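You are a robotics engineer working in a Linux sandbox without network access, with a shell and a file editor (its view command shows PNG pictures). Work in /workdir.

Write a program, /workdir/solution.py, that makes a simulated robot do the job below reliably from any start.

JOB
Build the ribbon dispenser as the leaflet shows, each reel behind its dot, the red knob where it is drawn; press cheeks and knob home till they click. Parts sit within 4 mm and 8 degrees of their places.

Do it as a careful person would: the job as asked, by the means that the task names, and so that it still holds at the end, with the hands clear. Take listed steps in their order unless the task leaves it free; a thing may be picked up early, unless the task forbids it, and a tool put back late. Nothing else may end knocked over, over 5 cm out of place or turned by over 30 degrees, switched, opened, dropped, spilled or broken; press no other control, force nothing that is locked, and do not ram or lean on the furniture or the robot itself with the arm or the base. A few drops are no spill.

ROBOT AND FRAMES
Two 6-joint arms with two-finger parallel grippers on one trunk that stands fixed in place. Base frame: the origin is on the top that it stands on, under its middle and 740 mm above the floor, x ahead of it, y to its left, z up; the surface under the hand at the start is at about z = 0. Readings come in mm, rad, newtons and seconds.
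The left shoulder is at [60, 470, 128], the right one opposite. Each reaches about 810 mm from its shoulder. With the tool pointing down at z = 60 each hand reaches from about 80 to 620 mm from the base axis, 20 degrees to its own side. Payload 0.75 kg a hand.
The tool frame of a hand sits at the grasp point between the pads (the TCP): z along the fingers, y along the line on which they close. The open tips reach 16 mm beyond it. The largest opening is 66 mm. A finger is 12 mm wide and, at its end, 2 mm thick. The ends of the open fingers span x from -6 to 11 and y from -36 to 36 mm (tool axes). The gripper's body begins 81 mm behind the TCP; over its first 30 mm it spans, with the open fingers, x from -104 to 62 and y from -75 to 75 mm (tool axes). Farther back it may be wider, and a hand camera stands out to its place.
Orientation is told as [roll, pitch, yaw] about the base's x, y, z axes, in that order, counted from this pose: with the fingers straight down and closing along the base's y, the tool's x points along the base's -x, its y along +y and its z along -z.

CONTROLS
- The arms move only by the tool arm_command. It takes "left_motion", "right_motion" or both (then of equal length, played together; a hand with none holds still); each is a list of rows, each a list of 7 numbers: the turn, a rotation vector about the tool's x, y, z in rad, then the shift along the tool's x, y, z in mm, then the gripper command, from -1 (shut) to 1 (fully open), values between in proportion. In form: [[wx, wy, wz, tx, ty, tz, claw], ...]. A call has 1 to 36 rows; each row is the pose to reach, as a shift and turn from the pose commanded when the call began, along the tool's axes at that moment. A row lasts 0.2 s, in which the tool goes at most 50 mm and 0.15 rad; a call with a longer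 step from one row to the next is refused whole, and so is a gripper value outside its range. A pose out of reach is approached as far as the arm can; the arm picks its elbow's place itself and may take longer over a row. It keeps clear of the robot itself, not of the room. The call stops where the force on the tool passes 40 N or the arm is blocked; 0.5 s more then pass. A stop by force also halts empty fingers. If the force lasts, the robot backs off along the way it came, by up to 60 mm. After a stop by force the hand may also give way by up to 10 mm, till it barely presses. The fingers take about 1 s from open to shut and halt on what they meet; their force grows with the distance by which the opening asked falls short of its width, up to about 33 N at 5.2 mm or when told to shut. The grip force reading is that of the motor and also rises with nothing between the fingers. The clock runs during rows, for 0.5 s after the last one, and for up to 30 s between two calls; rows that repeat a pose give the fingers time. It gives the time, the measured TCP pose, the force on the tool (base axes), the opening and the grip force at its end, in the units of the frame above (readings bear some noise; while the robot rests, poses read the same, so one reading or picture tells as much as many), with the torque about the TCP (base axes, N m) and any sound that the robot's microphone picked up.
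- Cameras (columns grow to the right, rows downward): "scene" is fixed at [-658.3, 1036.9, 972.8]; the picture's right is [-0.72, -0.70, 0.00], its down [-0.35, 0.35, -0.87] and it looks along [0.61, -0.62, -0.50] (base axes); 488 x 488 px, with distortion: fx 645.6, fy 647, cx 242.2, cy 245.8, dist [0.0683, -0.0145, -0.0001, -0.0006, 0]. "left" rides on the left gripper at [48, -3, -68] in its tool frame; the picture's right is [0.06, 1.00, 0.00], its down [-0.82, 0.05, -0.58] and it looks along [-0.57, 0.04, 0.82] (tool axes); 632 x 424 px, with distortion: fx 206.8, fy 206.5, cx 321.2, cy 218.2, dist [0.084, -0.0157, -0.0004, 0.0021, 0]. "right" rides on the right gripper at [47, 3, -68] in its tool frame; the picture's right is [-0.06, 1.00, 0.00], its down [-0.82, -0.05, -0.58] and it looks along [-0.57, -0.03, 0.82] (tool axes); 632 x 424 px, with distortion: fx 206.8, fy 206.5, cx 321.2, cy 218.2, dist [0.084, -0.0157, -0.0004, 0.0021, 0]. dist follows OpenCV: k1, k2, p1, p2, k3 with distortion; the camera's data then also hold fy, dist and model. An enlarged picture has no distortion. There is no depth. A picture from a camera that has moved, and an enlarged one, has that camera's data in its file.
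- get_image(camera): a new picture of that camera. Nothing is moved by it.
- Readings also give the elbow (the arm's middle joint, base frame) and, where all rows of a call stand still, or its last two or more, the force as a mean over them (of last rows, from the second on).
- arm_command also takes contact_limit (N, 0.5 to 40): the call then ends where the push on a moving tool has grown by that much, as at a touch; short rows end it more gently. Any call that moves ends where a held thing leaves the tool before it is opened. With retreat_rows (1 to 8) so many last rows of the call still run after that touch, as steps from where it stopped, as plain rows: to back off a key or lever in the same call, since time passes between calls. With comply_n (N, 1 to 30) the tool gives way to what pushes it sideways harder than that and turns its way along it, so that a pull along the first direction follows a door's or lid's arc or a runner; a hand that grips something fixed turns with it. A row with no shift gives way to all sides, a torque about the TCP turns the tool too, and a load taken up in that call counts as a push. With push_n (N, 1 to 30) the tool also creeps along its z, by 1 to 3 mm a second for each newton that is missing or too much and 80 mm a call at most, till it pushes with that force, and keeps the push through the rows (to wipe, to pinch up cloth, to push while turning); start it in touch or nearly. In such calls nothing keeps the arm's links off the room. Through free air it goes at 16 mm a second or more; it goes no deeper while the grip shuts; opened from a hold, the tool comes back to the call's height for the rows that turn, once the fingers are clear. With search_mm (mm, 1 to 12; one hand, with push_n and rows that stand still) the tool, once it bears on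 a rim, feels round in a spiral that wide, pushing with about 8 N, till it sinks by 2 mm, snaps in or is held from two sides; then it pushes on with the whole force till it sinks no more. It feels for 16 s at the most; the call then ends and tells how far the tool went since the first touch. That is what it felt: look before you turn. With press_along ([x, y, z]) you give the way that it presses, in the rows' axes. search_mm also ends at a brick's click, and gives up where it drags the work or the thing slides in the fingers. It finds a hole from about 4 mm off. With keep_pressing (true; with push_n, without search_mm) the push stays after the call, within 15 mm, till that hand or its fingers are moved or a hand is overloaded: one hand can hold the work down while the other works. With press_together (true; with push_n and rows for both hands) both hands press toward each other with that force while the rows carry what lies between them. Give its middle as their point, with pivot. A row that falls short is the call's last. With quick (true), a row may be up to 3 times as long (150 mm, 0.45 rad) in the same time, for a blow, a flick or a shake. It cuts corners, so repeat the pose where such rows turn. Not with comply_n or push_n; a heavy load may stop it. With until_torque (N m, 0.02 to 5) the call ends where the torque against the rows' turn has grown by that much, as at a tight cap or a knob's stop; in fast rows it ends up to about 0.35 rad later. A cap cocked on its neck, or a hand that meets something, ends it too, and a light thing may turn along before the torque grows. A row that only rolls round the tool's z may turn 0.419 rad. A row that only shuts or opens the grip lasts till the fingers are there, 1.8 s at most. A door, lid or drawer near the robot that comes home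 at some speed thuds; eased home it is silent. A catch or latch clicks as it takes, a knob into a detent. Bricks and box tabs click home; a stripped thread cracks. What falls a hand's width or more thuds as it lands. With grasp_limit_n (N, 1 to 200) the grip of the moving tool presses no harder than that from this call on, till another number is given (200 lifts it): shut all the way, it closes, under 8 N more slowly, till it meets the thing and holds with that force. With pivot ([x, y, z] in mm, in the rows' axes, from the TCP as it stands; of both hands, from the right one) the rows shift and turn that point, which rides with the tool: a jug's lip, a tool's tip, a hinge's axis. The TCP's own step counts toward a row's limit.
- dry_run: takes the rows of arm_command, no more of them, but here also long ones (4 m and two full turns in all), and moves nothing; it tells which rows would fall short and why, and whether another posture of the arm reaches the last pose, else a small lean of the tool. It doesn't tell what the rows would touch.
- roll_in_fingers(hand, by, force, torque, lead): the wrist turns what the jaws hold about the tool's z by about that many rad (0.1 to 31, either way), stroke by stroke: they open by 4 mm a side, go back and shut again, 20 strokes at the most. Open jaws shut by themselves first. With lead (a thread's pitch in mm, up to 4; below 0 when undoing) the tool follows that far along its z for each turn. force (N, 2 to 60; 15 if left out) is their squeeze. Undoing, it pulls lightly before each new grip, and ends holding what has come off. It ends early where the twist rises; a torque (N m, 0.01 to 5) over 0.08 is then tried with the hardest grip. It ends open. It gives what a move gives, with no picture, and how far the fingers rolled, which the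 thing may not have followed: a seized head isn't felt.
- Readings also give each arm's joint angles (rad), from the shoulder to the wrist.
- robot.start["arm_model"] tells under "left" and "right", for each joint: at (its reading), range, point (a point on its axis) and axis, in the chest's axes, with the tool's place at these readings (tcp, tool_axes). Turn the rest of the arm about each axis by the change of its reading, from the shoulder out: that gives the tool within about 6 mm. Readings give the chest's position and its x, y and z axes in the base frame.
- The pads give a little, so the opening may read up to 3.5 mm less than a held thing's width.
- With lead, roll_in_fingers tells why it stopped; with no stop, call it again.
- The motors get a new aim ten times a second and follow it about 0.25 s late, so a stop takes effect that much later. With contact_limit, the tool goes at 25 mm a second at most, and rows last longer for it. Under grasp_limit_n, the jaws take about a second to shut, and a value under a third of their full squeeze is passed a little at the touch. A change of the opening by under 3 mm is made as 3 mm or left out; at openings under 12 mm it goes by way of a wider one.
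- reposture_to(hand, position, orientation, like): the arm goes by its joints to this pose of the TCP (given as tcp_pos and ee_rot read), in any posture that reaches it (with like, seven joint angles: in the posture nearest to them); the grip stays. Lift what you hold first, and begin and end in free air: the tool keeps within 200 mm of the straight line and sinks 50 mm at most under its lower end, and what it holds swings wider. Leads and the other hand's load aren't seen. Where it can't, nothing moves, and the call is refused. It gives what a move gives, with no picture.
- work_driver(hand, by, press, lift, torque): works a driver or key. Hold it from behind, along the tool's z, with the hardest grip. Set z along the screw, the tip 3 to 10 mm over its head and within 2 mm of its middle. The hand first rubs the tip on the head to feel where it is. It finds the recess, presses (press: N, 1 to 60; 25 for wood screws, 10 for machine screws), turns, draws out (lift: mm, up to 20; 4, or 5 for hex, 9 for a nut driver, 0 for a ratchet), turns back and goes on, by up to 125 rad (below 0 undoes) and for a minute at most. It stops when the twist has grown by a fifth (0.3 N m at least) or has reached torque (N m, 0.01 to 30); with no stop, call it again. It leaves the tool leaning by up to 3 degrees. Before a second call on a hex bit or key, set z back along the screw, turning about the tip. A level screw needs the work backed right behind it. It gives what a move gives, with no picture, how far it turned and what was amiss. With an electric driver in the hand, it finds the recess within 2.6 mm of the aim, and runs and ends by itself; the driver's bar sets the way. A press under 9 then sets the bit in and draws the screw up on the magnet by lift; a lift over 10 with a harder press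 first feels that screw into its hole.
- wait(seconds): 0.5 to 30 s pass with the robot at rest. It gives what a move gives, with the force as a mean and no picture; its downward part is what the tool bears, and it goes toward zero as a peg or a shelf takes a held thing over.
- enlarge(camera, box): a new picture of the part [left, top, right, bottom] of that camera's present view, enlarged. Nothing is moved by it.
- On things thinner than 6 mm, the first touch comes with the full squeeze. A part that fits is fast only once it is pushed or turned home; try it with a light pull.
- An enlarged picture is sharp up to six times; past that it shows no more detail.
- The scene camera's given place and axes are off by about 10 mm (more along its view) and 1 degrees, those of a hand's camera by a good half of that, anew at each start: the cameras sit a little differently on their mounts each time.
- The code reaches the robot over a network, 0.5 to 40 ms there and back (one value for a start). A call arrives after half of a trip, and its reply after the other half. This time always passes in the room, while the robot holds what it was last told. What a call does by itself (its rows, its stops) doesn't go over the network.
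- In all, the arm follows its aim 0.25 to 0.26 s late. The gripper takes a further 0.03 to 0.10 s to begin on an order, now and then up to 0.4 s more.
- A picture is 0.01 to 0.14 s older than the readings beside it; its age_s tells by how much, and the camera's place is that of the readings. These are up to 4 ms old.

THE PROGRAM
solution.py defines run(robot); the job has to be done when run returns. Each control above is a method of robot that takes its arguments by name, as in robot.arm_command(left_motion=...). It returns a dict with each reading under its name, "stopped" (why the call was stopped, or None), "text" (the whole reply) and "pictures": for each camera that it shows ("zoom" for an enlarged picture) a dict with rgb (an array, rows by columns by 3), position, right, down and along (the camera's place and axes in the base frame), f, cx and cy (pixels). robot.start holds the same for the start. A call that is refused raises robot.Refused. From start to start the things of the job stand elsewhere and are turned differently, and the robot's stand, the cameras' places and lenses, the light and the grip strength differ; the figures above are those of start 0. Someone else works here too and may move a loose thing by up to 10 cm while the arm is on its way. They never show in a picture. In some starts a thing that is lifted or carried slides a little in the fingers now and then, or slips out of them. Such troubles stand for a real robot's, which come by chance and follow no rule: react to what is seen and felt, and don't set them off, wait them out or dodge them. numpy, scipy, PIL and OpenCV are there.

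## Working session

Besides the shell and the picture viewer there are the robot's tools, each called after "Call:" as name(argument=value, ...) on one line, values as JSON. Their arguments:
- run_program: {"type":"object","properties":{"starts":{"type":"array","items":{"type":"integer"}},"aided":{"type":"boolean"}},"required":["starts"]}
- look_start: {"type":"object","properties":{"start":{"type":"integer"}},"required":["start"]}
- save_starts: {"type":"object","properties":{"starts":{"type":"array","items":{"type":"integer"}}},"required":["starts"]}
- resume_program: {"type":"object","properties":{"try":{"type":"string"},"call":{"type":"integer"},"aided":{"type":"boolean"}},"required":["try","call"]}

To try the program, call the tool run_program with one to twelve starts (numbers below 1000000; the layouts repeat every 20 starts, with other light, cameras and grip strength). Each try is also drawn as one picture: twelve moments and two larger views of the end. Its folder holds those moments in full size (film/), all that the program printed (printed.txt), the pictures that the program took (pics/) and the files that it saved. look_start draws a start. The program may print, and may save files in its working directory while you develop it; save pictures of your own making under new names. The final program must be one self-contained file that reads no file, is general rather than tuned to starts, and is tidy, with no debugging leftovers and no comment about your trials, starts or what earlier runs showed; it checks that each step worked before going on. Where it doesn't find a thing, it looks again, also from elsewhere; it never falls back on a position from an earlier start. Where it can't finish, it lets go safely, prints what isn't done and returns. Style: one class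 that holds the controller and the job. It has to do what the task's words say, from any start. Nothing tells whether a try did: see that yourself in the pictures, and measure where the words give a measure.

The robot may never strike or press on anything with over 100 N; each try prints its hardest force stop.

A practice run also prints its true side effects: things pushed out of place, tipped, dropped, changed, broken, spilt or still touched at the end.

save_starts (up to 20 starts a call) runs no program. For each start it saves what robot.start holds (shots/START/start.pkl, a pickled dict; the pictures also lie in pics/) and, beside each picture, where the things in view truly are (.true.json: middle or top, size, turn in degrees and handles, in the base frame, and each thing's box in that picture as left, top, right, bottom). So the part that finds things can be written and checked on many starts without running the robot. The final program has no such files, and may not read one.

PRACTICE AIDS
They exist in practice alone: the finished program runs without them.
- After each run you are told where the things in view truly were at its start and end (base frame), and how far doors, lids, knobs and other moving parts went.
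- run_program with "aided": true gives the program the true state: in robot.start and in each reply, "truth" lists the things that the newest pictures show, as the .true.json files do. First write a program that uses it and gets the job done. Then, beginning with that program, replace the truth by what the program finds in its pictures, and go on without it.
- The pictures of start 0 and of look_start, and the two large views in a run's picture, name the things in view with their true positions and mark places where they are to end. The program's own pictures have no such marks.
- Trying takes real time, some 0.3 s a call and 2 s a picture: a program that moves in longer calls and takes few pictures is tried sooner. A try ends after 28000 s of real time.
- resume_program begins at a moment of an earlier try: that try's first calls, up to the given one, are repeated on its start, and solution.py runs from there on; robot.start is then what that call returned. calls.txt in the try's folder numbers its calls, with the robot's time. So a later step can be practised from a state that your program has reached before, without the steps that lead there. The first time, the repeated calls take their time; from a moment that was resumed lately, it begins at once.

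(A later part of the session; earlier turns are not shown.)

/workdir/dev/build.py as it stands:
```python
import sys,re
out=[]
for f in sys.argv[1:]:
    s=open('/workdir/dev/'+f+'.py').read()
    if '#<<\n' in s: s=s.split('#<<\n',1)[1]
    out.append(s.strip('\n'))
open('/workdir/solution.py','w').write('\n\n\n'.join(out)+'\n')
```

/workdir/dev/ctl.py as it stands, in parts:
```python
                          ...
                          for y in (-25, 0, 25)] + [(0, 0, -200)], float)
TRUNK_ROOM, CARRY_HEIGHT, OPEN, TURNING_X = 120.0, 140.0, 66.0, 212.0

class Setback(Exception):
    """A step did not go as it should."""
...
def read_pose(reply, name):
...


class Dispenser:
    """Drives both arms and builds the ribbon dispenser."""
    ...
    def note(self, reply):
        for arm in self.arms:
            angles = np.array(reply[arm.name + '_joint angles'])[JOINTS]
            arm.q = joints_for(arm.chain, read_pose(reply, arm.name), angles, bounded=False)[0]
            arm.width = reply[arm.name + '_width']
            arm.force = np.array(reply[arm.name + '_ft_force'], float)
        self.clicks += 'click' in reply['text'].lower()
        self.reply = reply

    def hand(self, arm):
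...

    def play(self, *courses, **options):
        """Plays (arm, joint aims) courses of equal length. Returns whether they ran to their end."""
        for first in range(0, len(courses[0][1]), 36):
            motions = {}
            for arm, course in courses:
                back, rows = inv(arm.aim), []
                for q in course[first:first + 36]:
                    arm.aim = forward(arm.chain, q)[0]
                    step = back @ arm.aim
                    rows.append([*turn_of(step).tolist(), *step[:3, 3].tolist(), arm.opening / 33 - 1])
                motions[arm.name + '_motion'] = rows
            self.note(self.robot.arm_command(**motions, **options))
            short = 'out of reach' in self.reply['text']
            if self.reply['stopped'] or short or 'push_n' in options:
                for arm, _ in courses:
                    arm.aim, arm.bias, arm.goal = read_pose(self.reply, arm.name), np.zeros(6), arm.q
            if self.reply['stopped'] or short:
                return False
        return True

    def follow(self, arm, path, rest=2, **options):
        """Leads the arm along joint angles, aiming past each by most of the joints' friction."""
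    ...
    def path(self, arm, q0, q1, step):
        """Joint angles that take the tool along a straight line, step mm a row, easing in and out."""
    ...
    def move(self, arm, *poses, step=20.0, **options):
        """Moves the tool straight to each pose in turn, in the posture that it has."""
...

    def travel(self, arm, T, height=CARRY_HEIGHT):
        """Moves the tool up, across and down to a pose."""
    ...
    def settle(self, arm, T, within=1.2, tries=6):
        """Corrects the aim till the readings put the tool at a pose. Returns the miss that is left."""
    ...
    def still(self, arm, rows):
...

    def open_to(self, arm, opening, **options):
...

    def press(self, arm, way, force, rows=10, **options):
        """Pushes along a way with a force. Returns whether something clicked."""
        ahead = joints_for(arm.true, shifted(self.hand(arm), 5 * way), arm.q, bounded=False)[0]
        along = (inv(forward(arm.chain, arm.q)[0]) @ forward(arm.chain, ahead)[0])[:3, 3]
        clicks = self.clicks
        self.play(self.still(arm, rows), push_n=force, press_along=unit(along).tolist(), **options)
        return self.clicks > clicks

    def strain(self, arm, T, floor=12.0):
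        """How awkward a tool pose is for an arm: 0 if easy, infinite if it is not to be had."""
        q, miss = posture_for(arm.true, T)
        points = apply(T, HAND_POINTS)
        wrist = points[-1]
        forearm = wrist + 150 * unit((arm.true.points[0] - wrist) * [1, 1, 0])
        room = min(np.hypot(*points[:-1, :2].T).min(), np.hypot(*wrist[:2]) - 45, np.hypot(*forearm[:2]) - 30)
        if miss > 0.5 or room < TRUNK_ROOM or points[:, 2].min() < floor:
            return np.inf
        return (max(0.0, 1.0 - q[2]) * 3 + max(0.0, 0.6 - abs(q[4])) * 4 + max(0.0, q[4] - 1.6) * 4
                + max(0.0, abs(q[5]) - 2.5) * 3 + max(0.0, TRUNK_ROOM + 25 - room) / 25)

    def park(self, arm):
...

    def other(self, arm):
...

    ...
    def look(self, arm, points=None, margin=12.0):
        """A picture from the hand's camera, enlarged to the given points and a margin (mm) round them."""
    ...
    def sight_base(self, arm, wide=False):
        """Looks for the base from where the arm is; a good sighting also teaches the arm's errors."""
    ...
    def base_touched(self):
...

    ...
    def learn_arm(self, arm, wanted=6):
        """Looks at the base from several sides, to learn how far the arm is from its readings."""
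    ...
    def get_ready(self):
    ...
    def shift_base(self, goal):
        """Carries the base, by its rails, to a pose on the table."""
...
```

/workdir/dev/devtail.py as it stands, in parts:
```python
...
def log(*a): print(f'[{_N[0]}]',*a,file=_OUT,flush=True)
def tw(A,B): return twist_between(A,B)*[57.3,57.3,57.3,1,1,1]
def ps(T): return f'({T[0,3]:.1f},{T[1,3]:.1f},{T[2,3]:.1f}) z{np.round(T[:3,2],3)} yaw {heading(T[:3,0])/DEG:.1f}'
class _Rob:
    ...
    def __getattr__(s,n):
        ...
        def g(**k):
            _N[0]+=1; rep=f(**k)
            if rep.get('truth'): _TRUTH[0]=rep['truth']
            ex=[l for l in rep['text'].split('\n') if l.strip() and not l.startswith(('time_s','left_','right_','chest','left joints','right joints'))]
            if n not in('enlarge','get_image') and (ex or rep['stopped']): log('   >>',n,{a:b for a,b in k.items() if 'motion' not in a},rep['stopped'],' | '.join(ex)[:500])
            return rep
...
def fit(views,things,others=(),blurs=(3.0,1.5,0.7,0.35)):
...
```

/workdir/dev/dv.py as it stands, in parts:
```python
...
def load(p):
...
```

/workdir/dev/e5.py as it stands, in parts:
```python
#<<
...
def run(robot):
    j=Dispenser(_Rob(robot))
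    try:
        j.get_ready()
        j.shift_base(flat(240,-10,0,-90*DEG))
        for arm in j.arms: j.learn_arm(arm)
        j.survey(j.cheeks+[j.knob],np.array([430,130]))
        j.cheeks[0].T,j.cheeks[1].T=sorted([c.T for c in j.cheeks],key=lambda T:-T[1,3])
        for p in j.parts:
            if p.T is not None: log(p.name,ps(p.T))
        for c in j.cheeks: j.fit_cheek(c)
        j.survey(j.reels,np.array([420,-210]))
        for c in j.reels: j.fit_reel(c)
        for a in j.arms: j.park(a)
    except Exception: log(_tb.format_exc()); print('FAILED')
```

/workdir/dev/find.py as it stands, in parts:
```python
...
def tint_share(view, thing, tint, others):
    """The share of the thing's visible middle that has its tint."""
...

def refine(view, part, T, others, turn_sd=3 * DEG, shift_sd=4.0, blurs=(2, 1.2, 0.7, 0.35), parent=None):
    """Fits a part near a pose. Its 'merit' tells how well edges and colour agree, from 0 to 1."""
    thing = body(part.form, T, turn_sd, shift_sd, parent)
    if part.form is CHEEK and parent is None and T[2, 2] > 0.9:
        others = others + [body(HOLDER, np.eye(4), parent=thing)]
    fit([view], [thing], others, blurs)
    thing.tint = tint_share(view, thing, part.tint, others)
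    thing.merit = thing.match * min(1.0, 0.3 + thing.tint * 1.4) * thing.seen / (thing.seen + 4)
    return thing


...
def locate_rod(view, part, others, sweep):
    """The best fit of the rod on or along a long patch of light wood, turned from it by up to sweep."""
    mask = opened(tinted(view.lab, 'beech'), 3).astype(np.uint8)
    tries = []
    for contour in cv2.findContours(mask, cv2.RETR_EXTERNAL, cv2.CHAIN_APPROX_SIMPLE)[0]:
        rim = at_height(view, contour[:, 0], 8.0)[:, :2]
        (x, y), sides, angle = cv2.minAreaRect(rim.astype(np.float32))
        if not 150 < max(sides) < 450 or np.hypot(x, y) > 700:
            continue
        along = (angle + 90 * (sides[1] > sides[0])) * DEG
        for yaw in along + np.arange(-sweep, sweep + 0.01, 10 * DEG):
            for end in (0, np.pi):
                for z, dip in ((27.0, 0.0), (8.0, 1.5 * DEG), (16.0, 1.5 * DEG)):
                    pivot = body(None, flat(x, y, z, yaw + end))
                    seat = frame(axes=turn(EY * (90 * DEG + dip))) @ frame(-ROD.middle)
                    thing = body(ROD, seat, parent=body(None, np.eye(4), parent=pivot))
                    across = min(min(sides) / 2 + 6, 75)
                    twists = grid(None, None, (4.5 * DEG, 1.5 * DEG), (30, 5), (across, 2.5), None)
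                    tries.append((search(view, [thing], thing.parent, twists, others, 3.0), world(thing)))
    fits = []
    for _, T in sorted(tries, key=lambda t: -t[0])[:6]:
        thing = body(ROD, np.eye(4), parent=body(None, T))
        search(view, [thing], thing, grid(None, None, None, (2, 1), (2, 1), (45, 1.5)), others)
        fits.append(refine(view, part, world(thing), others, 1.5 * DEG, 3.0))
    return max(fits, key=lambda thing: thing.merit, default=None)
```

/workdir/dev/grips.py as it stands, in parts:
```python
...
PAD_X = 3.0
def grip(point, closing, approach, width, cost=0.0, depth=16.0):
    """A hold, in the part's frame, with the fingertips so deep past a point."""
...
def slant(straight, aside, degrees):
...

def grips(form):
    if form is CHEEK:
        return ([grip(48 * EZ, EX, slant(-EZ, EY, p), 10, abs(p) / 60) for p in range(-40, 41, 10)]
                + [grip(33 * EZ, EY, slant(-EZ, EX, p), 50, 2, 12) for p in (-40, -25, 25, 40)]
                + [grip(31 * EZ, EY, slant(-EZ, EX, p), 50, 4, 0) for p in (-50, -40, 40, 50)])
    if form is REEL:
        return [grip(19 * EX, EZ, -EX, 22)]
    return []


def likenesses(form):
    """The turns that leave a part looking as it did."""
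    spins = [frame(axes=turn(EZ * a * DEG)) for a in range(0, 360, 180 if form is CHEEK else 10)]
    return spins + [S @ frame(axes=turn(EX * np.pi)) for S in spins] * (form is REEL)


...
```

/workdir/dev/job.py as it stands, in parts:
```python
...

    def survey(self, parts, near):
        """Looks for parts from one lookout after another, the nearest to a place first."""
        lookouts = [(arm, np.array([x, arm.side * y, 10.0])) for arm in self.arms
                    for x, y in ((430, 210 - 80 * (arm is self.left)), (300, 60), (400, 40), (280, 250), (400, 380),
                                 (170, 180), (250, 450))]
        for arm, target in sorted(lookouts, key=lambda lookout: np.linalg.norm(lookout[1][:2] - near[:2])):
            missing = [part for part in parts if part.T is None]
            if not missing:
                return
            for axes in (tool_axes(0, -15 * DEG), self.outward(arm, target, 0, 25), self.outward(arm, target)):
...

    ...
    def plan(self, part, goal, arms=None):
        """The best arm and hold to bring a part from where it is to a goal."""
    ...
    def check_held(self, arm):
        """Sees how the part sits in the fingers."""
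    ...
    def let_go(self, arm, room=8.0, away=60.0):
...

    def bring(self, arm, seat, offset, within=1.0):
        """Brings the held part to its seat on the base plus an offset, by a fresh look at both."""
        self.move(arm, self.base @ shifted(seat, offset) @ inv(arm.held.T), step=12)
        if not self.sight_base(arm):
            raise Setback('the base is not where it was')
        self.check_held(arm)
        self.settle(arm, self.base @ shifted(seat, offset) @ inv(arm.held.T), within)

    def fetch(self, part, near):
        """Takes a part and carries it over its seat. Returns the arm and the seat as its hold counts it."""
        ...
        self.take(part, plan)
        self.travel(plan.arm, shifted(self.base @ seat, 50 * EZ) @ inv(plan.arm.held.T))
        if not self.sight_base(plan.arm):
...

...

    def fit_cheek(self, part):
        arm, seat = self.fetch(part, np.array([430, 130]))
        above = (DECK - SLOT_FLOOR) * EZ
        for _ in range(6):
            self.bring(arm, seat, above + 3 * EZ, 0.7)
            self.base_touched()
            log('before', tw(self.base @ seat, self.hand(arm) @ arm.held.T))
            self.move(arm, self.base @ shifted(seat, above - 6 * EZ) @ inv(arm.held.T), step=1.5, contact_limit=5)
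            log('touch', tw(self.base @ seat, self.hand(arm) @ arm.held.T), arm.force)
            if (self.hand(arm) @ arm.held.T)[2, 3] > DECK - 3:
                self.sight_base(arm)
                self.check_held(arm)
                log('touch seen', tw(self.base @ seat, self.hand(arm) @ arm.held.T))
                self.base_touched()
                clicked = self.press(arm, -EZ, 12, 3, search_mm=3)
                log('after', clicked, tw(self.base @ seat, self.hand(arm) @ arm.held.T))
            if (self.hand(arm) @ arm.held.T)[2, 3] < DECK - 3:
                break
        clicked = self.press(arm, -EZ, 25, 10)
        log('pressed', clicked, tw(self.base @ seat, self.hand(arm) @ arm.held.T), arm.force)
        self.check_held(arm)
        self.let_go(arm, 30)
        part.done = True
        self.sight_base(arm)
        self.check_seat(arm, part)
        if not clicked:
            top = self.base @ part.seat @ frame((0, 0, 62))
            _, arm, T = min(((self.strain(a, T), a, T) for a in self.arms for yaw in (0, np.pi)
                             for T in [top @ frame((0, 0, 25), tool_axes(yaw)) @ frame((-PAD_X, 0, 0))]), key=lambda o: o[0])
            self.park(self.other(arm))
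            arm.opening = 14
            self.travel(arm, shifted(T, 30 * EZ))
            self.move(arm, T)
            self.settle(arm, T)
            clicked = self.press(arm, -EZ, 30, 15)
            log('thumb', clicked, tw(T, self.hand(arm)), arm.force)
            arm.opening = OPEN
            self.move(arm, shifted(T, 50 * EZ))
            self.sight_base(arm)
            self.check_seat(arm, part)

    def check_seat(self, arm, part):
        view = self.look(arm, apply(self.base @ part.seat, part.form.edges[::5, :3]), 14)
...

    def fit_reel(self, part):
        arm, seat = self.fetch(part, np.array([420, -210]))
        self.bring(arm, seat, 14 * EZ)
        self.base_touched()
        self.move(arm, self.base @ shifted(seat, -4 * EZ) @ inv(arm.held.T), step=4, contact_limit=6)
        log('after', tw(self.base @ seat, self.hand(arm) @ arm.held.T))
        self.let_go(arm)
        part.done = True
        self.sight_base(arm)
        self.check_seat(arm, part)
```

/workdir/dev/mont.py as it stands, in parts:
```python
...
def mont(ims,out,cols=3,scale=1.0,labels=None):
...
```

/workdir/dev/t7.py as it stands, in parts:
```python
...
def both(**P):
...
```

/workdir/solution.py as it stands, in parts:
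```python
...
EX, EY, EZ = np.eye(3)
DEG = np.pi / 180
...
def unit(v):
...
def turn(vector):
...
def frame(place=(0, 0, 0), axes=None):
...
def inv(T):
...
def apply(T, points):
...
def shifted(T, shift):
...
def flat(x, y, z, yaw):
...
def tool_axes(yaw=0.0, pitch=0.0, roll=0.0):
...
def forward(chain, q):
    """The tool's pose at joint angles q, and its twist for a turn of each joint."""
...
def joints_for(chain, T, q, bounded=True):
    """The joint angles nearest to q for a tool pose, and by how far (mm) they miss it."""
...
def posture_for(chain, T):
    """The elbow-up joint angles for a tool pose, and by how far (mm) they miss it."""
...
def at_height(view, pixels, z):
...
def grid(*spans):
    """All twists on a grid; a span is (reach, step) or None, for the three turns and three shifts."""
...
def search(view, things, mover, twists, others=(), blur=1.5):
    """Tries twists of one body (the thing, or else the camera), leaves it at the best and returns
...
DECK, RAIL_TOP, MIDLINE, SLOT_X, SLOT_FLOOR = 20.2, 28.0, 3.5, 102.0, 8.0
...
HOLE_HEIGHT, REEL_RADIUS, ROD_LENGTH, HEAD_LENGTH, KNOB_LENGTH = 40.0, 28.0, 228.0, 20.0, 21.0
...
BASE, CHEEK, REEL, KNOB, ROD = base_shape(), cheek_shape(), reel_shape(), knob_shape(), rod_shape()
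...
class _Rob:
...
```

```bash
cd /workdir/dev; python3 - <<'E'
s=open('grips.py').read()
a=s.index('def grips('); b=s.index('def likenesses')
s=s[:a]+'''def grips(form):
    if form is CHEEK:
        return ([grip(33 * EZ, EY, slant(-EZ, EX, p), 50, 0, 12) for p in (-40, -25, -12, 12, 25, 40)]
                + [grip(48 * EZ, EX, slant(-EZ, EY, p), 10, 2) for p in range(-40, 41, 20)]
                + [grip(31 * EZ, EY, slant(-EZ, EX, p), 50, 4, 0) for p in (-50, -40, 40, 50)])
    if form is REEL:
        return [grip(19 * EX, EZ, -EX, 22)]
    if form is ROD:
        return [grip(-HEAD_LENGTH / 2 * EZ, -EY, slant(-EX, EZ, p), 22, abs(p - 20) / 20, 12) for p in (10, 20, 30)]
    return [grip(11 * EZ, EY, slant(-EZ, EX, p), 24, 0, 5) for p in (-60, -45, -35, -15, 0, 15, 35, 45, 60)]


'''+s[b:]
open('grips.py','w').write(s)

s=open('find.py').read()
s=s.replace('''def refine(view, part, T,''','''def refine(views, part, T,''').replace("    fit([view], [thing], others, blurs)\n    thing.tint = tint_share(view,","    fit(views, [thing], others, blurs)\n    thing.tint = tint_share(views[0],")
s=s.replace("refine(view, part","refine([view], part")
s=s.replace('''"""The best fit of the rod on or along a long patch of light wood, turned from it by up to sweep."""''','''"""Fits of the rod on or along a long patch of light wood, turned from it by up to sweep."""''')
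s=s.replace("    return max(fits, key=lambda thing: thing.merit, default=None)\n","    return sorted(fits, key=lambda thing: -thing.merit)\n")
open('find.py','w').write(s)

s=open('ctl.py').read()
s=s.replace("self.clicks += 'click' in reply['text'].lower()","self.clicks += any(word in reply['text'].partition('heard')[2] for word in ('snap', 'click'))")
s=s.replace('''            if self.reply['stopped'] or short or 'push_n' in options:
                for arm, _ in courses:
                    arm.aim, arm.bias, arm.goal = read_pose(self.reply, arm.name), np.zeros(6), arm.q
            if self.reply['stopped'] or short:
                return False
''','''            if self.reply['stopped'] or short:
                for arm, _ in courses:
                    arm.aim, arm.goal = read_pose(self.reply, arm.name), arm.q
                return False
''')
a=s.index('    def press('); b=s.index('    def strain(')
s=s[:a]+'''    def lean(self, *pushes):
        """For each (arm, pose, force) the aim goes to the pose and on by what makes that force."""
        courses = []
        for arm, T, force in pushes:
            goal = joints_for(arm.true, T, arm.q)[0]
            torque = forward(arm.true, goal)[1][3:].T @ force / 1000
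            first = self.still(arm, 1)[1][0]
            last = goal + arm.bias + torque / STIFFNESS
            courses.append((arm, [first + share * (last - first) for share in (0.25, 0.5, 0.75, 1, 1, 1)]))
            arm.goal = np.zeros(6)
        return self.play(*courses)

'''+s[b:]
s=s.replace("TRUNK_ROOM, CARRY","STIFFNESS = np.array([100.0, 280, 280, 60, 80, 20])       # of the joints, N m / rad\nTRUNK_ROOM, CARRY")
open('ctl.py','w').write(s)

s=open('job.py').read()
s=s.replace("refine(view, part","refine([view], part")
s=s.replace('''    def survey(self''','''    def spot_rod(self, arm, wide, known):
        best = Record(merit=0.55, T=None)
        view = self.look(arm, at_height(wide, wide.centre + [(-130, -170), (130, 0)], 10), 0)
        for guess in locate_rod(view, self.rod, view.fingers + known, 0)[:3]:
            near = self.look(arm, apply(guess.T, [(0, 0, -10), (0, 0, 30)]), 25)
            search(near, [guess], guess, grid(None, None, None, (12, 1), (12, 1), None), near.fingers + known, 1.0)
            thing = refine([near, view], self.rod, guess.T, near.fingers + known, 1.5 * DEG, 4.0)
            log('rod', guess.merit, thing.merit, ps(thing.T))
            best = max(best, thing, key=lambda t: t.merit)
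        self.rod.T = best.T

    def survey(self''')
s=s.replace("""        self.move(arm, self.base @ shifted(seat, offset) @ inv(arm.held.T), step=12)
        if not self.sight_base(arm):
            raise Setback('the base is not where it was')
        self.check_held(arm)
        self.settle(arm, self.base @ shifted(seat, offset) @ inv(arm.held.T), within)
""","""        self.move(arm, self.holding(arm, T), step=12)
        if not self.sight_base(arm):
            raise Setback('the base is not where it was')
        self.check_held(arm)
        self.settle(arm, self.holding(arm, T), within)
""")
s=s.replace('''    def bring(self, arm, seat, offset, within=1.0):
        """Brings the held part to its seat on the base plus an offset, by a fresh look at both."""
''','''    def holding(self, arm, T):
        """The tool's pose with its part at T in the base's frame."""
        return self.base @ T @ inv(arm.held.T)

    def held_at(self, arm):
        """The held part's pose in the base's frame."""
        return inv(self.base) @ self.hand(arm) @ arm.held.T

    def bring(self, arm, T, within=1.0):
        """Brings the held part to a pose in the base's frame, by a fresh look at both."""
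''')
s=s.replace("def fetch(self, part, near):","def fetch(self, part, near, offset):").replace("self.travel(plan.arm, shifted(self.base @ seat, 50 * EZ) @ inv(plan.arm.held.T))","self.travel(plan.arm, self.holding(plan.arm, shifted(seat, offset)))")
a=s.index('    def fit_cheek'); b=s.index('    def check_seat')
s=s[:a]+'''    def fit_cheek(self, part):
        arm, seat = self.fetch(part, np.array([430, 130]), 50 * EZ)
        for _ in range(6):
            if self.enter_slot(arm, seat):
                break
        else:
            raise Setback('the %s does not go into its slot' % part.name)
        self.let_go(arm, 30)
        part.done = True
        self.sight_base(arm)
        self.check_seat(arm, part)
        self.press_cheek(part)

    def enter_slot(self, arm, seat):
        """Dips one corner of the cheek into the slot, leads it to the slot's corner, and rights it."""
        def tilted(sides, inward, dip, tilts):
            corner = seat[:3, 3] + np.r_[sides * (5, 25), 0]
            place = corner + np.r_[sides * (0.4 - np.array(inward)), DECK - SLOT_FLOOR - dip]
            axes = turn(EY * sides[0] * tilts[0] * DEG) @ turn(EX * -sides[1] * tilts[1] * DEG)
            return frame(place, axes) @ frame(-corner) @ seat

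        above = ((3, 4), -4, (12, 6))
        sides = min((np.array([x, y]) for x in (-1, 1) for y in (-1, 1)),
                    key=lambda s: self.strain(arm, self.holding(arm, tilted(s, *above))) + 1 + self.holding(arm, tilted(s, *above))[2, 2])
        self.bring(arm, tilted(sides, *above))
        self.base_touched()
        way = [((3, 4), 2, (12, 6)), ((-2, -2), 3, (12, 6)), ((-1.5, -2), 4, (3, 6)), ((-1, -1), 6, (0, 0)), ((0.4, 0.4), 8, (0, 0))]
        for stage in way:
            self.move(arm, self.holding(arm, tilted(sides, *stage)), step=8)
            log('stage', stage, tw(tilted(sides, *stage), self.held_at(arm)), arm.force)
        self.sight_base(arm)
        self.check_held(arm)
        log('entered', sides, tw(seat, self.held_at(arm)), arm.force)
        if self.held_at(arm)[2, 3] < DECK - 3.5:
            return True
        self.move(arm, shifted(self.hand(arm), 14 * EZ))
        return False

    def press_cheek(self, part):
        ways = [(arm, self.base @ part.seat @ frame((0, 0, 61 + 16), tool_axes(yaw)) @ frame((-PAD_X, 0, 0)))
                for arm in self.arms for yaw in (0, np.pi)]
        arm, home = min(ways, key=lambda way: self.strain(*way) + abs(posture_for(way[0].true, way[1])[0][5]) / 10)
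        home = inv(self.base) @ home
        self.park(self.other(arm))
        self.travel(arm, self.base @ shifted(home, 50 * EZ))
        self.sight_base(arm)
        arm.opening = 12
        self.move(arm, self.base @ shifted(home, 10 * EZ))
        self.settle(arm, self.base @ shifted(home, 10 * EZ))
        clicks = self.clicks
        self.base_touched()
        self.move(arm, self.base @ shifted(home, 3 * EZ), step=3)
        for force in range(5, 70, 5):
            self.lean((arm, self.base @ shifted(home, 3 * EZ), -force * EZ))
            log('thumb', force, tw(self.base @ home, self.hand(arm)), arm.force)
            if self.clicks > clicks or arm.force[2] > 34:
                break
        self.move(arm, self.base @ shifted(home, 15 * EZ))
        arm.opening = OPEN
        self.move(arm, self.base @ shifted(home, 50 * EZ))
        self.sight_base(arm)
        self.check_seat(arm, part)

'''+s[b:]
a=s.index('    def fit_reel')
s=s[:a]+'''    def fit_reel(self, part):
        arm, seat = self.fetch(part, np.array([420, -210]), 50 * EZ)
        self.bring(arm, shifted(seat, 12 * EZ))
        self.base_touched()
        self.move(arm, self.holding(arm, seat), step=4)
        log('after', tw(seat, self.held_at(arm)), arm.force)
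        self.let_go(arm)
        part.done = True
        self.sight_base(arm)
        self.check_seat(arm, part)

    # ------------------------------------------------------------ rod and knob

    def fit_rod(self, part):
        arm, seat = self.fetch(part, np.array([430, 130]), -(ROD_LENGTH + 25) * EX + 15 * EZ)
        self.bring(arm, shifted(seat, -(ROD_LENGTH + 6) * EX))
        self.bring(arm, shifted(seat, -(ROD_LENGTH + 5) * EX), 0.8)
        self.base_touched()
        for out in (ROD_LENGTH - 20, 160, 110, 70, 32, 10, 0):
            self.move(arm, self.holding(arm, shifted(seat, -out * EX)), step=8)
            log('rod', out, tw(shifted(seat, -out * EX), self.held_at(arm)), arm.force)
            self.sight_base(arm)
            self.check_held(arm)
        self.let_go(arm, 20)
        part.done = True
        self.sight_base(arm)
        self.check_seat(arm, part)
'''
open('job.py','w').write(s)
s=open('e5.py').read()
s=s.replace("        for a in j.arms: j.park(a)","        j.fit_rod(j.rod)\n        for a in j.arms: j.park(a)").replace("flat(240,-10","flat(240,-20")
open('e5.py','w').write(s)
s=open('devtail.py').read()
s=s.replace("'left joints','right joints'","'stops so far'")
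open('devtail.py','w').write(s)
E
cat > show.sh <<'E'
#!/bin/bash
# show.sh rundir [from-pattern]
awk "/${2:-> fit_cheek}/{f=1} f" /workdir/runs/$1/out.txt | grep -v '  fit ' | grep -v '^\[[0-9]*\] > ' | grep -v '< open_to' | sed 's/ rest .*//; s/stopped in row/SIR/g; s/\(held [a-z ]* 0\...\)[0-9]*\( \[[^]]*\]\).*/\1\2/; s/  */ /g' | cut -c1-${3:-200}
E
chmod +x show.sh; python3 build.py geom kin fit shapes find grips ctl job devtail e5 && python3 -c "import ast;ast.parse(open('/workdir/solution.py').read())"
```

```text
(no output)
```

Call:
run_program(starts=[0])

```text
start 0: the program ran to its end; ended at 196 s after 95 calls; force stops 0; side effects: none; picture: runs/014_start0/film.png
truly, at the start (base frame, mm): dispenser base middle [252.0, -36.0, 14.0], turned -88.0 degrees; satin reel middle [421.0, -168.0, 36.0], turned -180.0 degrees; satin reel middle [421.0, -56.0, 36.0], turned -180.0 degrees; satin reel middle [421.0, -224.0, 36.0], turned -180.0 degrees; satin reel middle [421.0, -112.0, 36.0], turned -180.0 degrees; dispenser rod middle [395.0, 183.0, 27.0], turned 0.0 degrees; end cheek middle [474.0, 162.0, 39.0], turned -90.0 degrees; end cheek middle [474.0, 87.0, 39.0], turned -90.0 degrees; rod knob middle [483.0, 317.0, 19.0], turned 104.0 degrees; reel rack middle [420.0, -140.0, 8.0], turned -90.0 degrees; parts board middle [441.0, 182.0, 14.0], turned -90.0 degrees; dispenser leaflet middle [635.0, -18.0, 133.0], turned -90.0 degrees
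truly, at the end (base frame, mm): dispenser base middle [246.0, -13.0, 14.0], turned -89.0 degrees; satin reel middle [421.0, -168.0, 36.0], turned -180.0 degrees; satin reel middle [421.0, -56.0, 36.0], turned -180.0 degrees; satin reel middle [421.0, -224.0, 36.0], turned -180.0 degrees; satin reel middle [421.0, -112.0, 36.0], turned -180.0 degrees; dispenser rod middle [395.0, 183.0, 27.0], turned 0.0 degrees; end cheek middle [246.0, 115.0, 21.0], turned 91.0 degrees; end cheek middle [474.0, 87.0, 39.0], turned -90.0 degrees; rod knob middle [482.0, 317.0, 19.0], turned 104.0 degrees; parts board middle [441.0, 182.0, 14.0], turned -90.0 degrees; checked napkin middle [309.0, -583.0, 20.0], its own corners [[237.0, -534.0, 1.0], [278.0, -643.0, 1.0], [277.0, -619.0, 38.0], [365.0, -463.0, 3.0]], 22% lying open; reel rack middle [420.0, -140.0, 8.0], turned -90.0 degrees; dispenser leaflet middle [635.0, -18.0, 133.0], turned -90.0 degrees
FAILED
```

```bash
cd /workdir/dev; ./show.sh 014_start0 | grep -v 'resight\|sight_base .* True'
```

```text
[64] plan pink cheek 0.08246841493578061 left 50 (475.6,155.5,35.5) z[ 0.05 -0.19 -0.98] yaw 91.8 (242.8,84.0,45.5) z[-0. -0.21 -0.98] yaw 90.2
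[65] >> arm_command {} None left joints allow a turn about the tool's z of: [1.92, -4.014]
[67] >> arm_command {} None left joints allow a turn about the tool's z of: [1.92, -4.014]
[68] >> arm_command {} None left joints allow a turn about the tool's z of: [1.92, -4.014]
[69] >> arm_command {} None left joints allow a turn about the tool's z of: [1.92, -4.014]
[69] < settle left 1.40 [ 0. 0.14 0.04 -0.01 -0.8 -1.14]
[71] >> arm_command {} None left joints allow a turn about the tool's z of: [1.92, -4.014]
[72] >> arm_command {} None left joints allow a turn about the tool's z of: [1.92, -4.014]
[73] >> arm_command {} None left joints allow a turn about the tool's z of: [1.92, -4.014]
[74] >> arm_command {} None left joints allow a turn about the tool's z of: [1.92, -4.014]
[74] < settle left 0.49 [-0.07 0.13 0.18 -0.33 -0.15 -0.22]
[75] >> arm_command {} None left joints allow a turn about the tool's z of: [1.92, -4.014]
[76] >> arm_command {} None left joints allow a turn about the tool's z of: [1.92, -4.014]
[77] held pink cheek 0.95 [ 0.26 -0.11 -0.44 0.72 -0.07 -0.63]
[78] >> arm_command {} None left joints allow a turn about the tool's z of: [2.443, -3.491]
[80] >> arm_command {} None left joints allow a turn about the tool's z of: [2.443, -3.491]
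[82] held pink cheek 0.95 [ 0.04 -0.17 0.18 0.08 -0.06 -0.24]
[83] >> arm_command {} None left joints allow a turn about the tool's z of: [2.443, -3.491]
[84] >> arm_command {} None left joints allow a turn about the tool's z of: [2.443, -3.491]
[85] >> arm_command {} None left joints allow a turn about the tool's z of: [2.443, -3.491]
[85] < settle left 0.86 [ 0.14 -0.21 0.21 0.65 0.4 -0.21]
[86] >> arm_command {} None left joints allow a turn about the tool's z of: [2.443, -3.491]
[86] stage ((3, 4), 2, (12, 6)) [ 0.22 -0.26 0.09 1.79 1.15 0.72] [ 0.9 -1.4 -0.3]
[87] >> arm_command {} None left joints allow a turn about the tool's z of: [2.443, -3.491]
[87] stage ((-2, -2), 3, (12, 6)) [-0.25 0.36 0.1 -0.88 -4.29 1.68] [-1.7 3. 0.9]
[88] >> arm_command {} None left joints allow a turn about the tool's z of: [2.443, -3.665]
[88] stage ((-1.5, -2), 4, (3, 6)) [-0.6 0.12 -0.07 0.81 -4.01 3.12] [-2.5 3.6 4.8]
[89] >> arm_command {} None left joints allow a turn about the tool's z of: [2.443, -3.491]
[89] stage ((-1, -1), 6, (0, 0)) [ 0.37 -0.86 -0.15 3.73 -0.71 5.69] [-0.1 -0.2 0.5]
[90] >> arm_command {} None left joints allow a turn about the tool's z of: [2.443, -3.491]
[90] stage ((0.4, 0.4), 8, (0, 0)) [ 0.48 -1.2 0.04 5.76 1.25 7.47] [-0.2 -0.2 5.1]
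[92] held pink cheek 0.92 [-0.07 3.59 -0.36 1.77 -0.03 -0.98]
[92] entered [1 1] [ 0.36 2.41 0.44 4.26 0.25 12.55] [-0.2 -0.2 5.1]
[93] >> arm_command {} None left joints allow a turn about the tool's z of: [2.443, -3.491]
[94] >> arm_command {} SIR 1 (left hand): the held thing left the tool; the commanded pose is now the measured one left joints allow a turn about the tool's z of: [2.443, -3.491] | SIR 1 (left hand): 
[95] !! bring left the pink cheek is not in the fingers
[95] !! fit_cheek pink cheek the pink cheek is not in the fingers
[95] Traceback (most recent call last):
 File "solution.py", line 1546, in run
 for c in j.cheeks: j.fit_cheek(c)
 ~~~~~~~~~~~^^^
 File "solution.py", line 1512, in g
 try: r=f(self,*a,**k)
 ~^^^^^^^^^^^^^
 File "solution.py", line 1369, in fit_cheek
 if self.enter_slot(arm, seat):
 ~~~~~~~~~~~~~~~^^^^^^^^^^^
 File "solution.py", line 1390, in enter_slot
 self.bring(arm, tilted(sides, *above))
 ~~~~~~~~~~^^^^^^^^^^^^^^^^^^^^^^^^^^^^
 File "solution.py", line 1512, in g
 try: r=f(self,*a,**k)
 ~^^^^^^^^^^^^^
 File "solution.py", line 1349, in bring
 self.check_held(arm)
 ~~~~~~~~~~~~~~~^^^^^
 File "solution.py", line 1322, in check_held
 self.check_grip(arm)
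 ~~~~~~~~~~~~~~~^^^^^
 File "solution.py", line 1318, in check_grip
 raise Setback('the %s is not in the fingers' % arm.held.part.name)
<run_path>.Setback: the pink cheek is not in the fingers
```

```bash
cd /workdir/dev; cat > sheet.py <<'E'
import sys,glob
from mont import mont
from PIL import Image
d='/workdir/runs/'+sys.argv[1]; ims=[]
for n in sys.argv[2].split(','):
    if n[0]=='v':
        import pickle; ims.append(Image.fromarray(pickle.load(open(f'{d}/v{int(n[1:]):04d}.pkl','rb'))['rgb']))
    else: ims.append(Image.open(sorted(glob.glob(f'{d}/f{int(n):04d}_*.jpg'))[-1]).crop((0,0,632,424)))
mont(ims,'/workdir/pics/m.png',int(sys.argv[3]) if len(sys.argv)>3 else 3,float(sys.argv[4]) if len(sys.argv)>4 else 1)
E
sed -i "s/and not l.startswith((/and 'joints allow' not in l and not l.startswith((/" devtail.py
python3 sheet.py 014_start0 77,81,82,91,92,95; grep -n 'arm_command' ../runs/014_start0/calls.txt | tail -8
```

```text
85:85 183.1 s arm_command
86:86 184.5 s arm_command
87:87 186.0 s arm_command
88:88 189.4 s arm_command
89:89 192.5 s arm_command
90:90 194.1 s arm_command
93:93 195.6 s arm_command
94:94 196.1 s arm_command
```

View /workdir/pics/m.png

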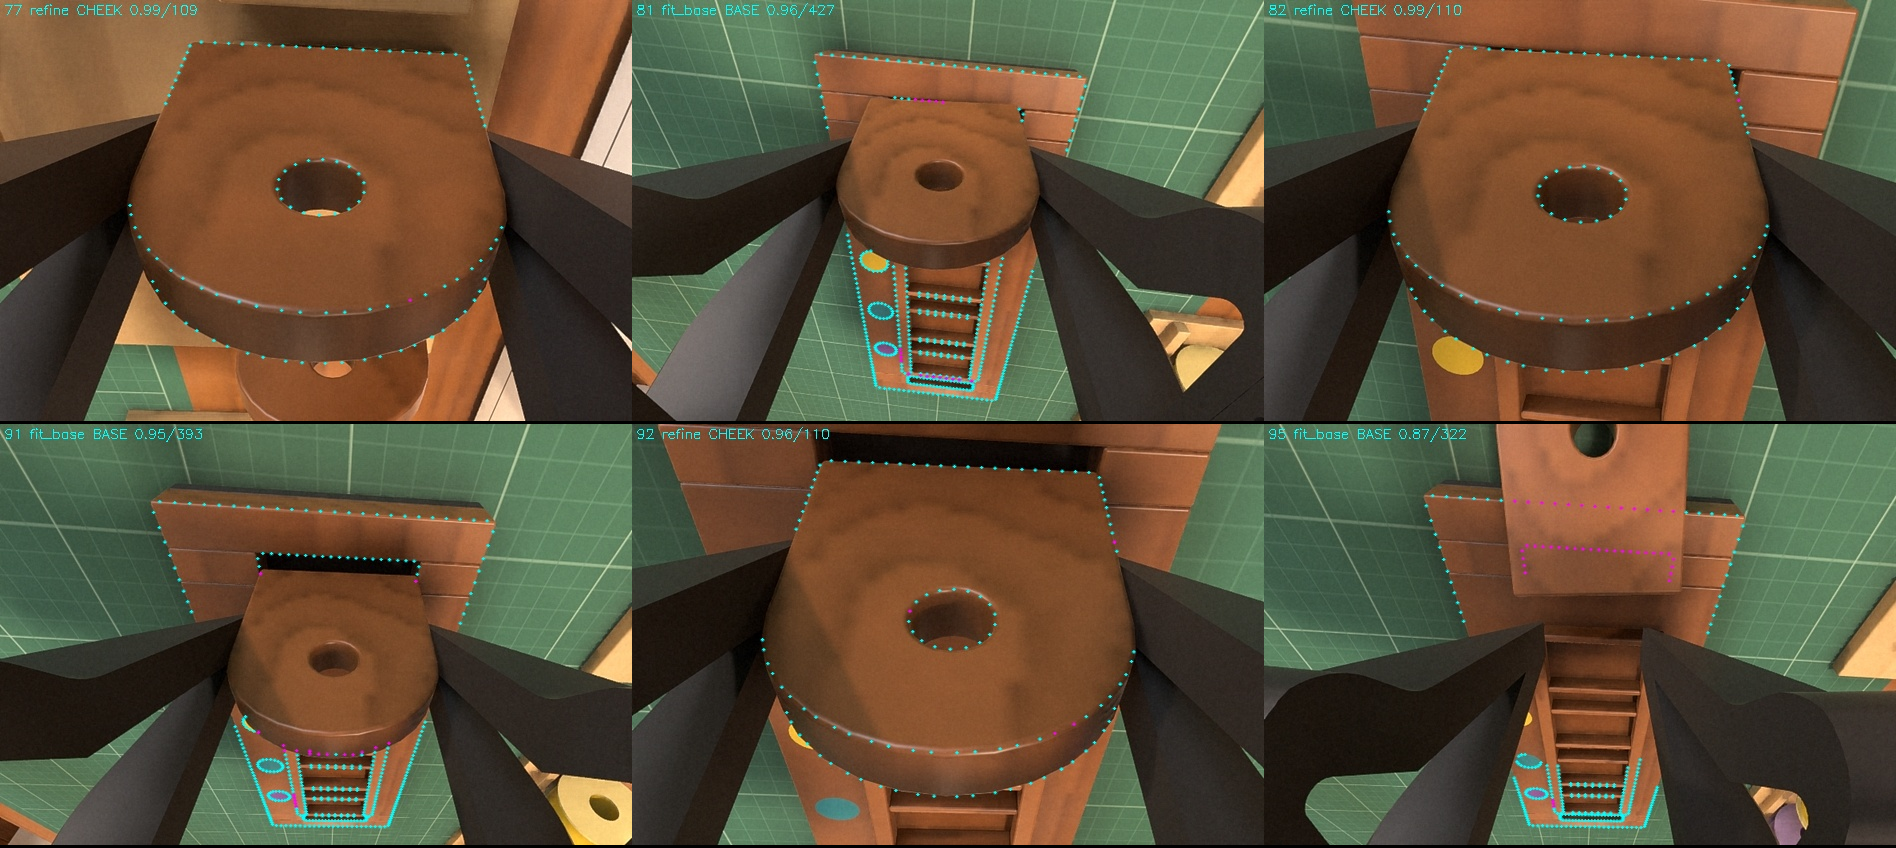

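```bash
cd /workdir/dev; python3 - <<'E'
s=open('ctl.py').read()
s=s.replace('''    def lean(self''','''    def along(self, arm, way):
        """A true direction, as the arm's own controls count it in its tool's axes."""
        ahead = joints_for(arm.true, shifted(self.hand(arm), 5 * way), arm.q, bounded=False)[0]
        return unit((inv(forward(arm.chain, arm.q)[0]) @ forward(arm.chain, ahead)[0])[:3, 3]).tolist()

    def reset_aim(self, arm):
        """Makes the commanded pose known again, after a call that has shifted it."""
        pose = [list(self.reply[arm.name + key]) for key in ('_tcp_pos', '_ee_rot', '_joint angles')]
        arm.aim, arm.goal = read_pose(self.reply, arm.name), np.zeros(6)
        self.note(self.robot.reposture_to(hand=arm.name, position=pose[0], orientation=pose[1], like=pose[2]))

    def lean(self''')
open('ctl.py','w').write(s)
E
cat > e7.py <<'E'
#<<
def trial(j,arm,seat,kind):
    def tilted(sides, inward, dip, tilts):
        corner = seat[:3, 3] + np.r_[sides * (5, 25), 0]
        place = corner + np.r_[sides * (0.4 - np.array(inward)), DECK - SLOT_FLOOR - dip]
        axes = turn(EY * sides[0] * tilts[0] * DEG) @ turn(EX * -sides[1] * tilts[1] * DEG)
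        return frame(place, axes) @ frame(-corner) @ seat
    above={'A':((2.5,4),-3,(10,8)),'B':((2.5,3),-2,(8,6)),'C':((0.8,1.5),-2,(3,4)),'D':((.4,.4),-2,(0,0)),'E':((.4,3),-2,(0,6))}[kind]
    sides = min((np.array([x, y]) for x in (-1, 1) for y in (-1, 1)),
                key=lambda s: j.strain(arm, j.holding(arm, tilted(s, *above))) + 1 + j.holding(arm, tilted(s, *above))[2, 2])
    H=lambda *a: j.holding(arm,tilted(sides,*a))
    j.bring(arm,tilted(sides,*above)); j.base_touched(); h0=arm.held.T.copy(); b0=j.base.copy(); F=[]
    def st(*a): F.append((np.round(tw(tilted(sides,*a),j.held_at(arm))[3:]*np.r_[sides,1],1).tolist(),round(arm.force[2])))
    if kind=='A':
        for stages in([((2.5,4),4,(10,8)),((-3.5,4),5.5,(10,8))],[((-2,4),7,(0,8))],[((0,-2.5),8,(0,5)),((0.4,-2),9,(0,0)),((.4,.4),9,(0,0))]):
            j.move(arm,*[H(*s) for s in stages],step=6); st(*stages[-1])
    elif kind=='B':
        stages=[((2.5,3),1,(8,6)),((-4,3),1,(8,6)),((-2,0),1,(0,6)),((0,-4),1,(0,4)),((0.4,-2),1,(0,0)),((.4,.4),1,(0,0))]
        j.move(arm,*[H(*s) for s in stages],step=9,push_n=5,press_along=j.along(arm,-EZ)); st(*stages[-1])
    else:
        j.move(arm,H(above[0],1,above[2]),step=3); st(above[0],1,above[2])
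        j.play(j.still(arm,3),push_n=10,press_along=j.along(arm,-EZ),search_mm=3); st(above[0],1,above[2])
        if j.reply['stopped'] and kind!='D':
            stages=[((0.4,-3),7,(0,3)),((0.4,-2),9,(0,0)),((.4,.4),9,(0,0))]
            j.move(arm,*[H(*s) for s in stages],step=6); st(*stages[-1])
    j.sight_base(arm); j.check_held(arm)
    e=tw(seat,j.held_at(arm))
    log('TRIAL',kind,arm.name,arm.held.hold.width,'OK ' if e[5]<9 else 'BAD',np.round(e,1),'grip',np.round(tw(h0,arm.held.T),1)[[1,3,5]],'base',np.round(tw(b0,j.base),1)[2:5],F)
    T=shifted(arm.aim,25*EZ); q0=j.still(arm,1)[1][0]
    j.play((arm,j.path(arm,q0,joints_for(arm.chain,T,q0,False)[0],6)))
    j.reset_aim(arm)
def run(robot):
    j=Dispenser(_Rob(robot))
    try:
        j.get_ready()
        j.shift_base(flat(240,-20,0,-90*DEG))
        for arm in j.arms: j.learn_arm(arm)
        j.survey(j.cheeks+[j.knob],np.array([430,130]))
        j.cheeks[0].T,j.cheeks[1].T=sorted([c.T for c in j.cheeks],key=lambda T:-T[1,3])
        for c in j.cheeks:
          try:
            arm,seat=j.fetch(c,np.array([430,130]),50*EZ)
            for k in 'ABCDE'*3: trial(j,arm,seat,k)
            j.enter_slot(arm,seat); j.let_go(arm,30); c.done=True; j.press_cheek(c)
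          except Setback as e:
            log('SETBACK',e)
            for a in j.arms:
                a.held=None; j.open_to(a,OPEN); j.move(a,shifted(j.hand(a),60*EZ))
    except Exception: log(_tb.format_exc()); print('FAILED')
E
python3 build.py geom kin fit shapes find grips ctl job devtail e7 && python3 -c "import ast;ast.parse(open('/workdir/solution.py').read())"
```

```text
(no output)
```

Call:
run_program(starts=[3,8,13])

```text
start 3: the program ran to its end; ended at 932 s after 496 calls; force stops 0; side effects: none; picture: runs/015_start3/film.png
truly, at the start (base frame, mm): dispenser base middle [235.0, -66.0, 14.0], turned -124.0 degrees; satin reel middle [421.0, -168.0, 36.0], turned 180.0 degrees; satin reel middle [421.0, -56.0, 36.0], turned 180.0 degrees; satin reel middle [421.0, -224.0, 36.0], turned 180.0 degrees; satin reel middle [421.0, -112.0, 36.0], turned 180.0 degrees; dispenser rod middle [382.0, 192.0, 27.0], turned 0.0 degrees; end cheek middle [461.0, 171.0, 39.0], turned -90.0 degrees; end cheek middle [461.0, 96.0, 39.0], turned -90.0 degrees; rod knob middle [463.0, 207.0, 19.0], turned 154.0 degrees; reel rack middle [420.0, -140.0, 8.0], turned -90.0 degrees; parts board middle [428.0, 191.0, 14.0], turned -90.0 degrees; dispenser leaflet middle [631.0, -3.0, 133.0], turned -92.0 degrees
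truly, at the end (base frame, mm): dispenser base middle [241.0, -16.0, 14.0], turned -91.0 degrees; satin reel middle [421.0, -168.0, 36.0], turned 180.0 degrees; satin reel middle [421.0, -56.0, 36.0], turned 180.0 degrees; satin reel middle [421.0, -224.0, 36.0], turned 180.0 degrees; satin reel middle [421.0, -112.0, 36.0], turned 180.0 degrees; dispenser rod middle [382.0, 193.0, 27.0], turned 0.0 degrees; end cheek middle [246.0, 66.0, 32.0], turned 87.0 degrees; end cheek middle [239.0, -135.0, 25.0], turned 72.0 degrees; rod knob middle [463.0, 208.0, 19.0], turned 154.0 degrees; reel rack middle [420.0, -140.0, 8.0], turned -90.0 degrees; teal t-shirt middle [331.0, 573.0, 36.0], its own corners (two of the hem, then the upper outer ends) [[335.0, 494.0, 5.0], [327.0, 566.0, 5.0], [429.0, 622.0, 5.0], [254.0, 518.0, 5.0]], the middle of its top edge [354.0, 657.0, 9.0], 20% lying open; washing tub middle [340.0, 570.0, 35.0], turned 0.0 degrees; parts board middle [428.0, 192.0, 14.0], turned -90.0 degrees; dispenser leaflet middle [631.0, -3.0, 133.0], turned -92.0 degrees

start 8: the program ran to its end; ended at 337 s after 174 calls; force stops 0; side effects: ribbon cheek is still touched; picture: runs/015_start8/film.png
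truly, at the start (base frame, mm): dispenser base middle [237.0, -108.0, 14.0], turned -104.0 degrees; satin reel middle [421.0, -268.0, 36.0], turned 180.0 degrees; satin reel middle [421.0, -156.0, 36.0], turned 180.0 degrees; satin reel middle [421.0, -324.0, 36.0], turned 180.0 degrees; satin reel middle [421.0, -212.0, 36.0], turned 180.0 degrees; dispenser rod middle [394.0, 88.0, 27.0], turned -1.0 degrees; end cheek middle [472.0, 65.0, 39.0], turned -91.0 degrees; end cheek middle [471.0, -10.0, 39.0], turned -91.0 degrees; rod knob middle [482.0, 109.0, 19.0], turned -166.0 degrees; parts board middle [440.0, 86.0, 14.0], turned -91.0 degrees; reel rack middle [420.0, -240.0, 8.0], turned -90.0 degrees; dispenser leaflet middle [628.0, -100.0, 133.0], turned -89.0 degrees; teal t-shirt middle [331.0, 473.0, 36.0], its own corners (two of the hem, then the upper outer ends) [[335.0, 394.0, 5.0], [327.0, 466.0, 5.0], [429.0, 522.0, 5.0], [254.0, 418.0, 5.0]], the middle of its top edge [354.0, 557.0, 9.0], 20% lying open; washing tub middle [340.0, 470.0, 35.0], turned 0.0 degrees
truly, at the end (base frame, mm): dispenser base middle [237.0, -20.0, 14.0], turned -90.0 degrees; satin reel middle [421.0, -268.0, 36.0], turned 180.0 degrees; satin reel middle [421.0, -156.0, 36.0], turned 180.0 degrees; satin reel middle [421.0, -324.0, 36.0], turned 180.0 degrees; satin reel middle [421.0, -212.0, 36.0], turned 180.0 degrees; dispenser rod middle [394.0, 90.0, 27.0], turned -1.0 degrees; end cheek middle [241.0, 77.0, 56.0], turned -90.0 degrees; end cheek middle [471.0, -8.0, 39.0], turned -91.0 degrees; rod knob middle [482.0, 111.0, 19.0], turned -166.0 degrees; parts board middle [440.0, 88.0, 14.0], turned -91.0 degrees; reel rack middle [420.0, -240.0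, 8.0], turned -90.0 degrees; checked napkin middle [309.0, -684.0, 20.0], its own corners [[237.0, -635.0, 1.0], [278.0, -743.0, 1.0], [277.0, -720.0, 38.0], [365.0, -563.0, 3.0]], 22% lying open; teal t-shirt middle [331.0, 473.0, 36.0], its own corners (two of the hem, then the upper outer ends) [[335.0, 394.0, 5.0], [327.0, 466.0, 5.0], [429.0, 522.0, 5.0], [254.0, 418.0, 5.0]], the middle of its top edge [354.0, 557.0, 9.0], 20% lying open; washing tub middle [340.0, 470.0, 35.0], turned 0.0 degrees; dispenser leaflet middle [628.0, -100.0, 133.0], turned -89.0 degrees
FAILED

start 13: the program ran to its end; ended at 726 s after 379 calls; force stops 0; side effects: none; picture: runs/015_start13/film.png
truly, at the start (base frame, mm): dispenser base middle [253.0, -42.0, 14.0], turned -102.0 degrees; satin reel middle [421.0, -218.0, 36.0], turned 180.0 degrees; satin reel middle [421.0, -106.0, 36.0], turned 180.0 degrees; satin reel middle [421.0, -274.0, 36.0], turned 180.0 degrees; satin reel middle [421.0, -162.0, 36.0], turned 180.0 degrees; dispenser rod middle [384.0, 141.0, 27.0], turned 0.0 degrees; end cheek middle [463.0, 120.0, 39.0], turned -90.0 degrees; end cheek middle [463.0, 45.0, 39.0], turned -90.0 degrees; rod knob middle [461.0, 222.0, 19.0], turned 75.0 degrees; parts board middle [430.0, 140.0, 14.0], turned -90.0 degrees; reel rack middle [420.0, -190.0, 8.0], turned -90.0 degrees; dispenser leaflet middle [623.0, -50.0, 133.0], turned -88.0 degrees; teal t-shirt middle [331.0, 523.0, 36.0], its own corners (two of the hem, then the upper outer ends) [[335.0, 444.0, 5.0], [327.0, 516.0, 5.0], [429.0, 572.0, 5.0], [254.0, 468.0, 5.0]], the middle of its top edge [354.0, 607.0, 9.0], 20% lying open; washing tub middle [340.0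, 520.0, 35.0], turned 0.0 degrees
truly, at the end (base frame, mm): dispenser base middle [247.0, -9.0, 14.0], turned -91.0 degrees; satin reel middle [421.0, -218.0, 36.0], turned 180.0 degrees; satin reel middle [421.0, -106.0, 36.0], turned 180.0 degrees; satin reel middle [421.0, -274.0, 36.0], turned 180.0 degrees; satin reel middle [421.0, -162.0, 36.0], turned 180.0 degrees; dispenser rod middle [384.0, 142.0, 27.0], turned 0.0 degrees; end cheek middle [252.0, 72.0, 32.0], turned -91.0 degrees; end cheek middle [251.0, -126.0, 25.0], turned 33.0 degrees; rod knob middle [461.0, 223.0, 19.0], turned 75.0 degrees; reel rack middle [420.0, -190.0, 8.0], turned -90.0 degrees; teal t-shirt middle [331.0, 523.0, 36.0], its own corners (two of the hem, then the upper outer ends) [[335.0, 444.0, 5.0], [327.0, 516.0, 5.0], [429.0, 572.0, 5.0], [254.0, 468.0, 5.0]], the middle of its top edge [354.0, 607.0, 9.0], 20% lying open; washing tub middle [340.0, 520.0, 35.0], turned 0.0 degrees; parts board middle [430.0, 141.0, 14.0], turned -90.0 degrees; dispenser leaflet middle [623.0, -50.0, 133.0], turned -88.0 degrees
```

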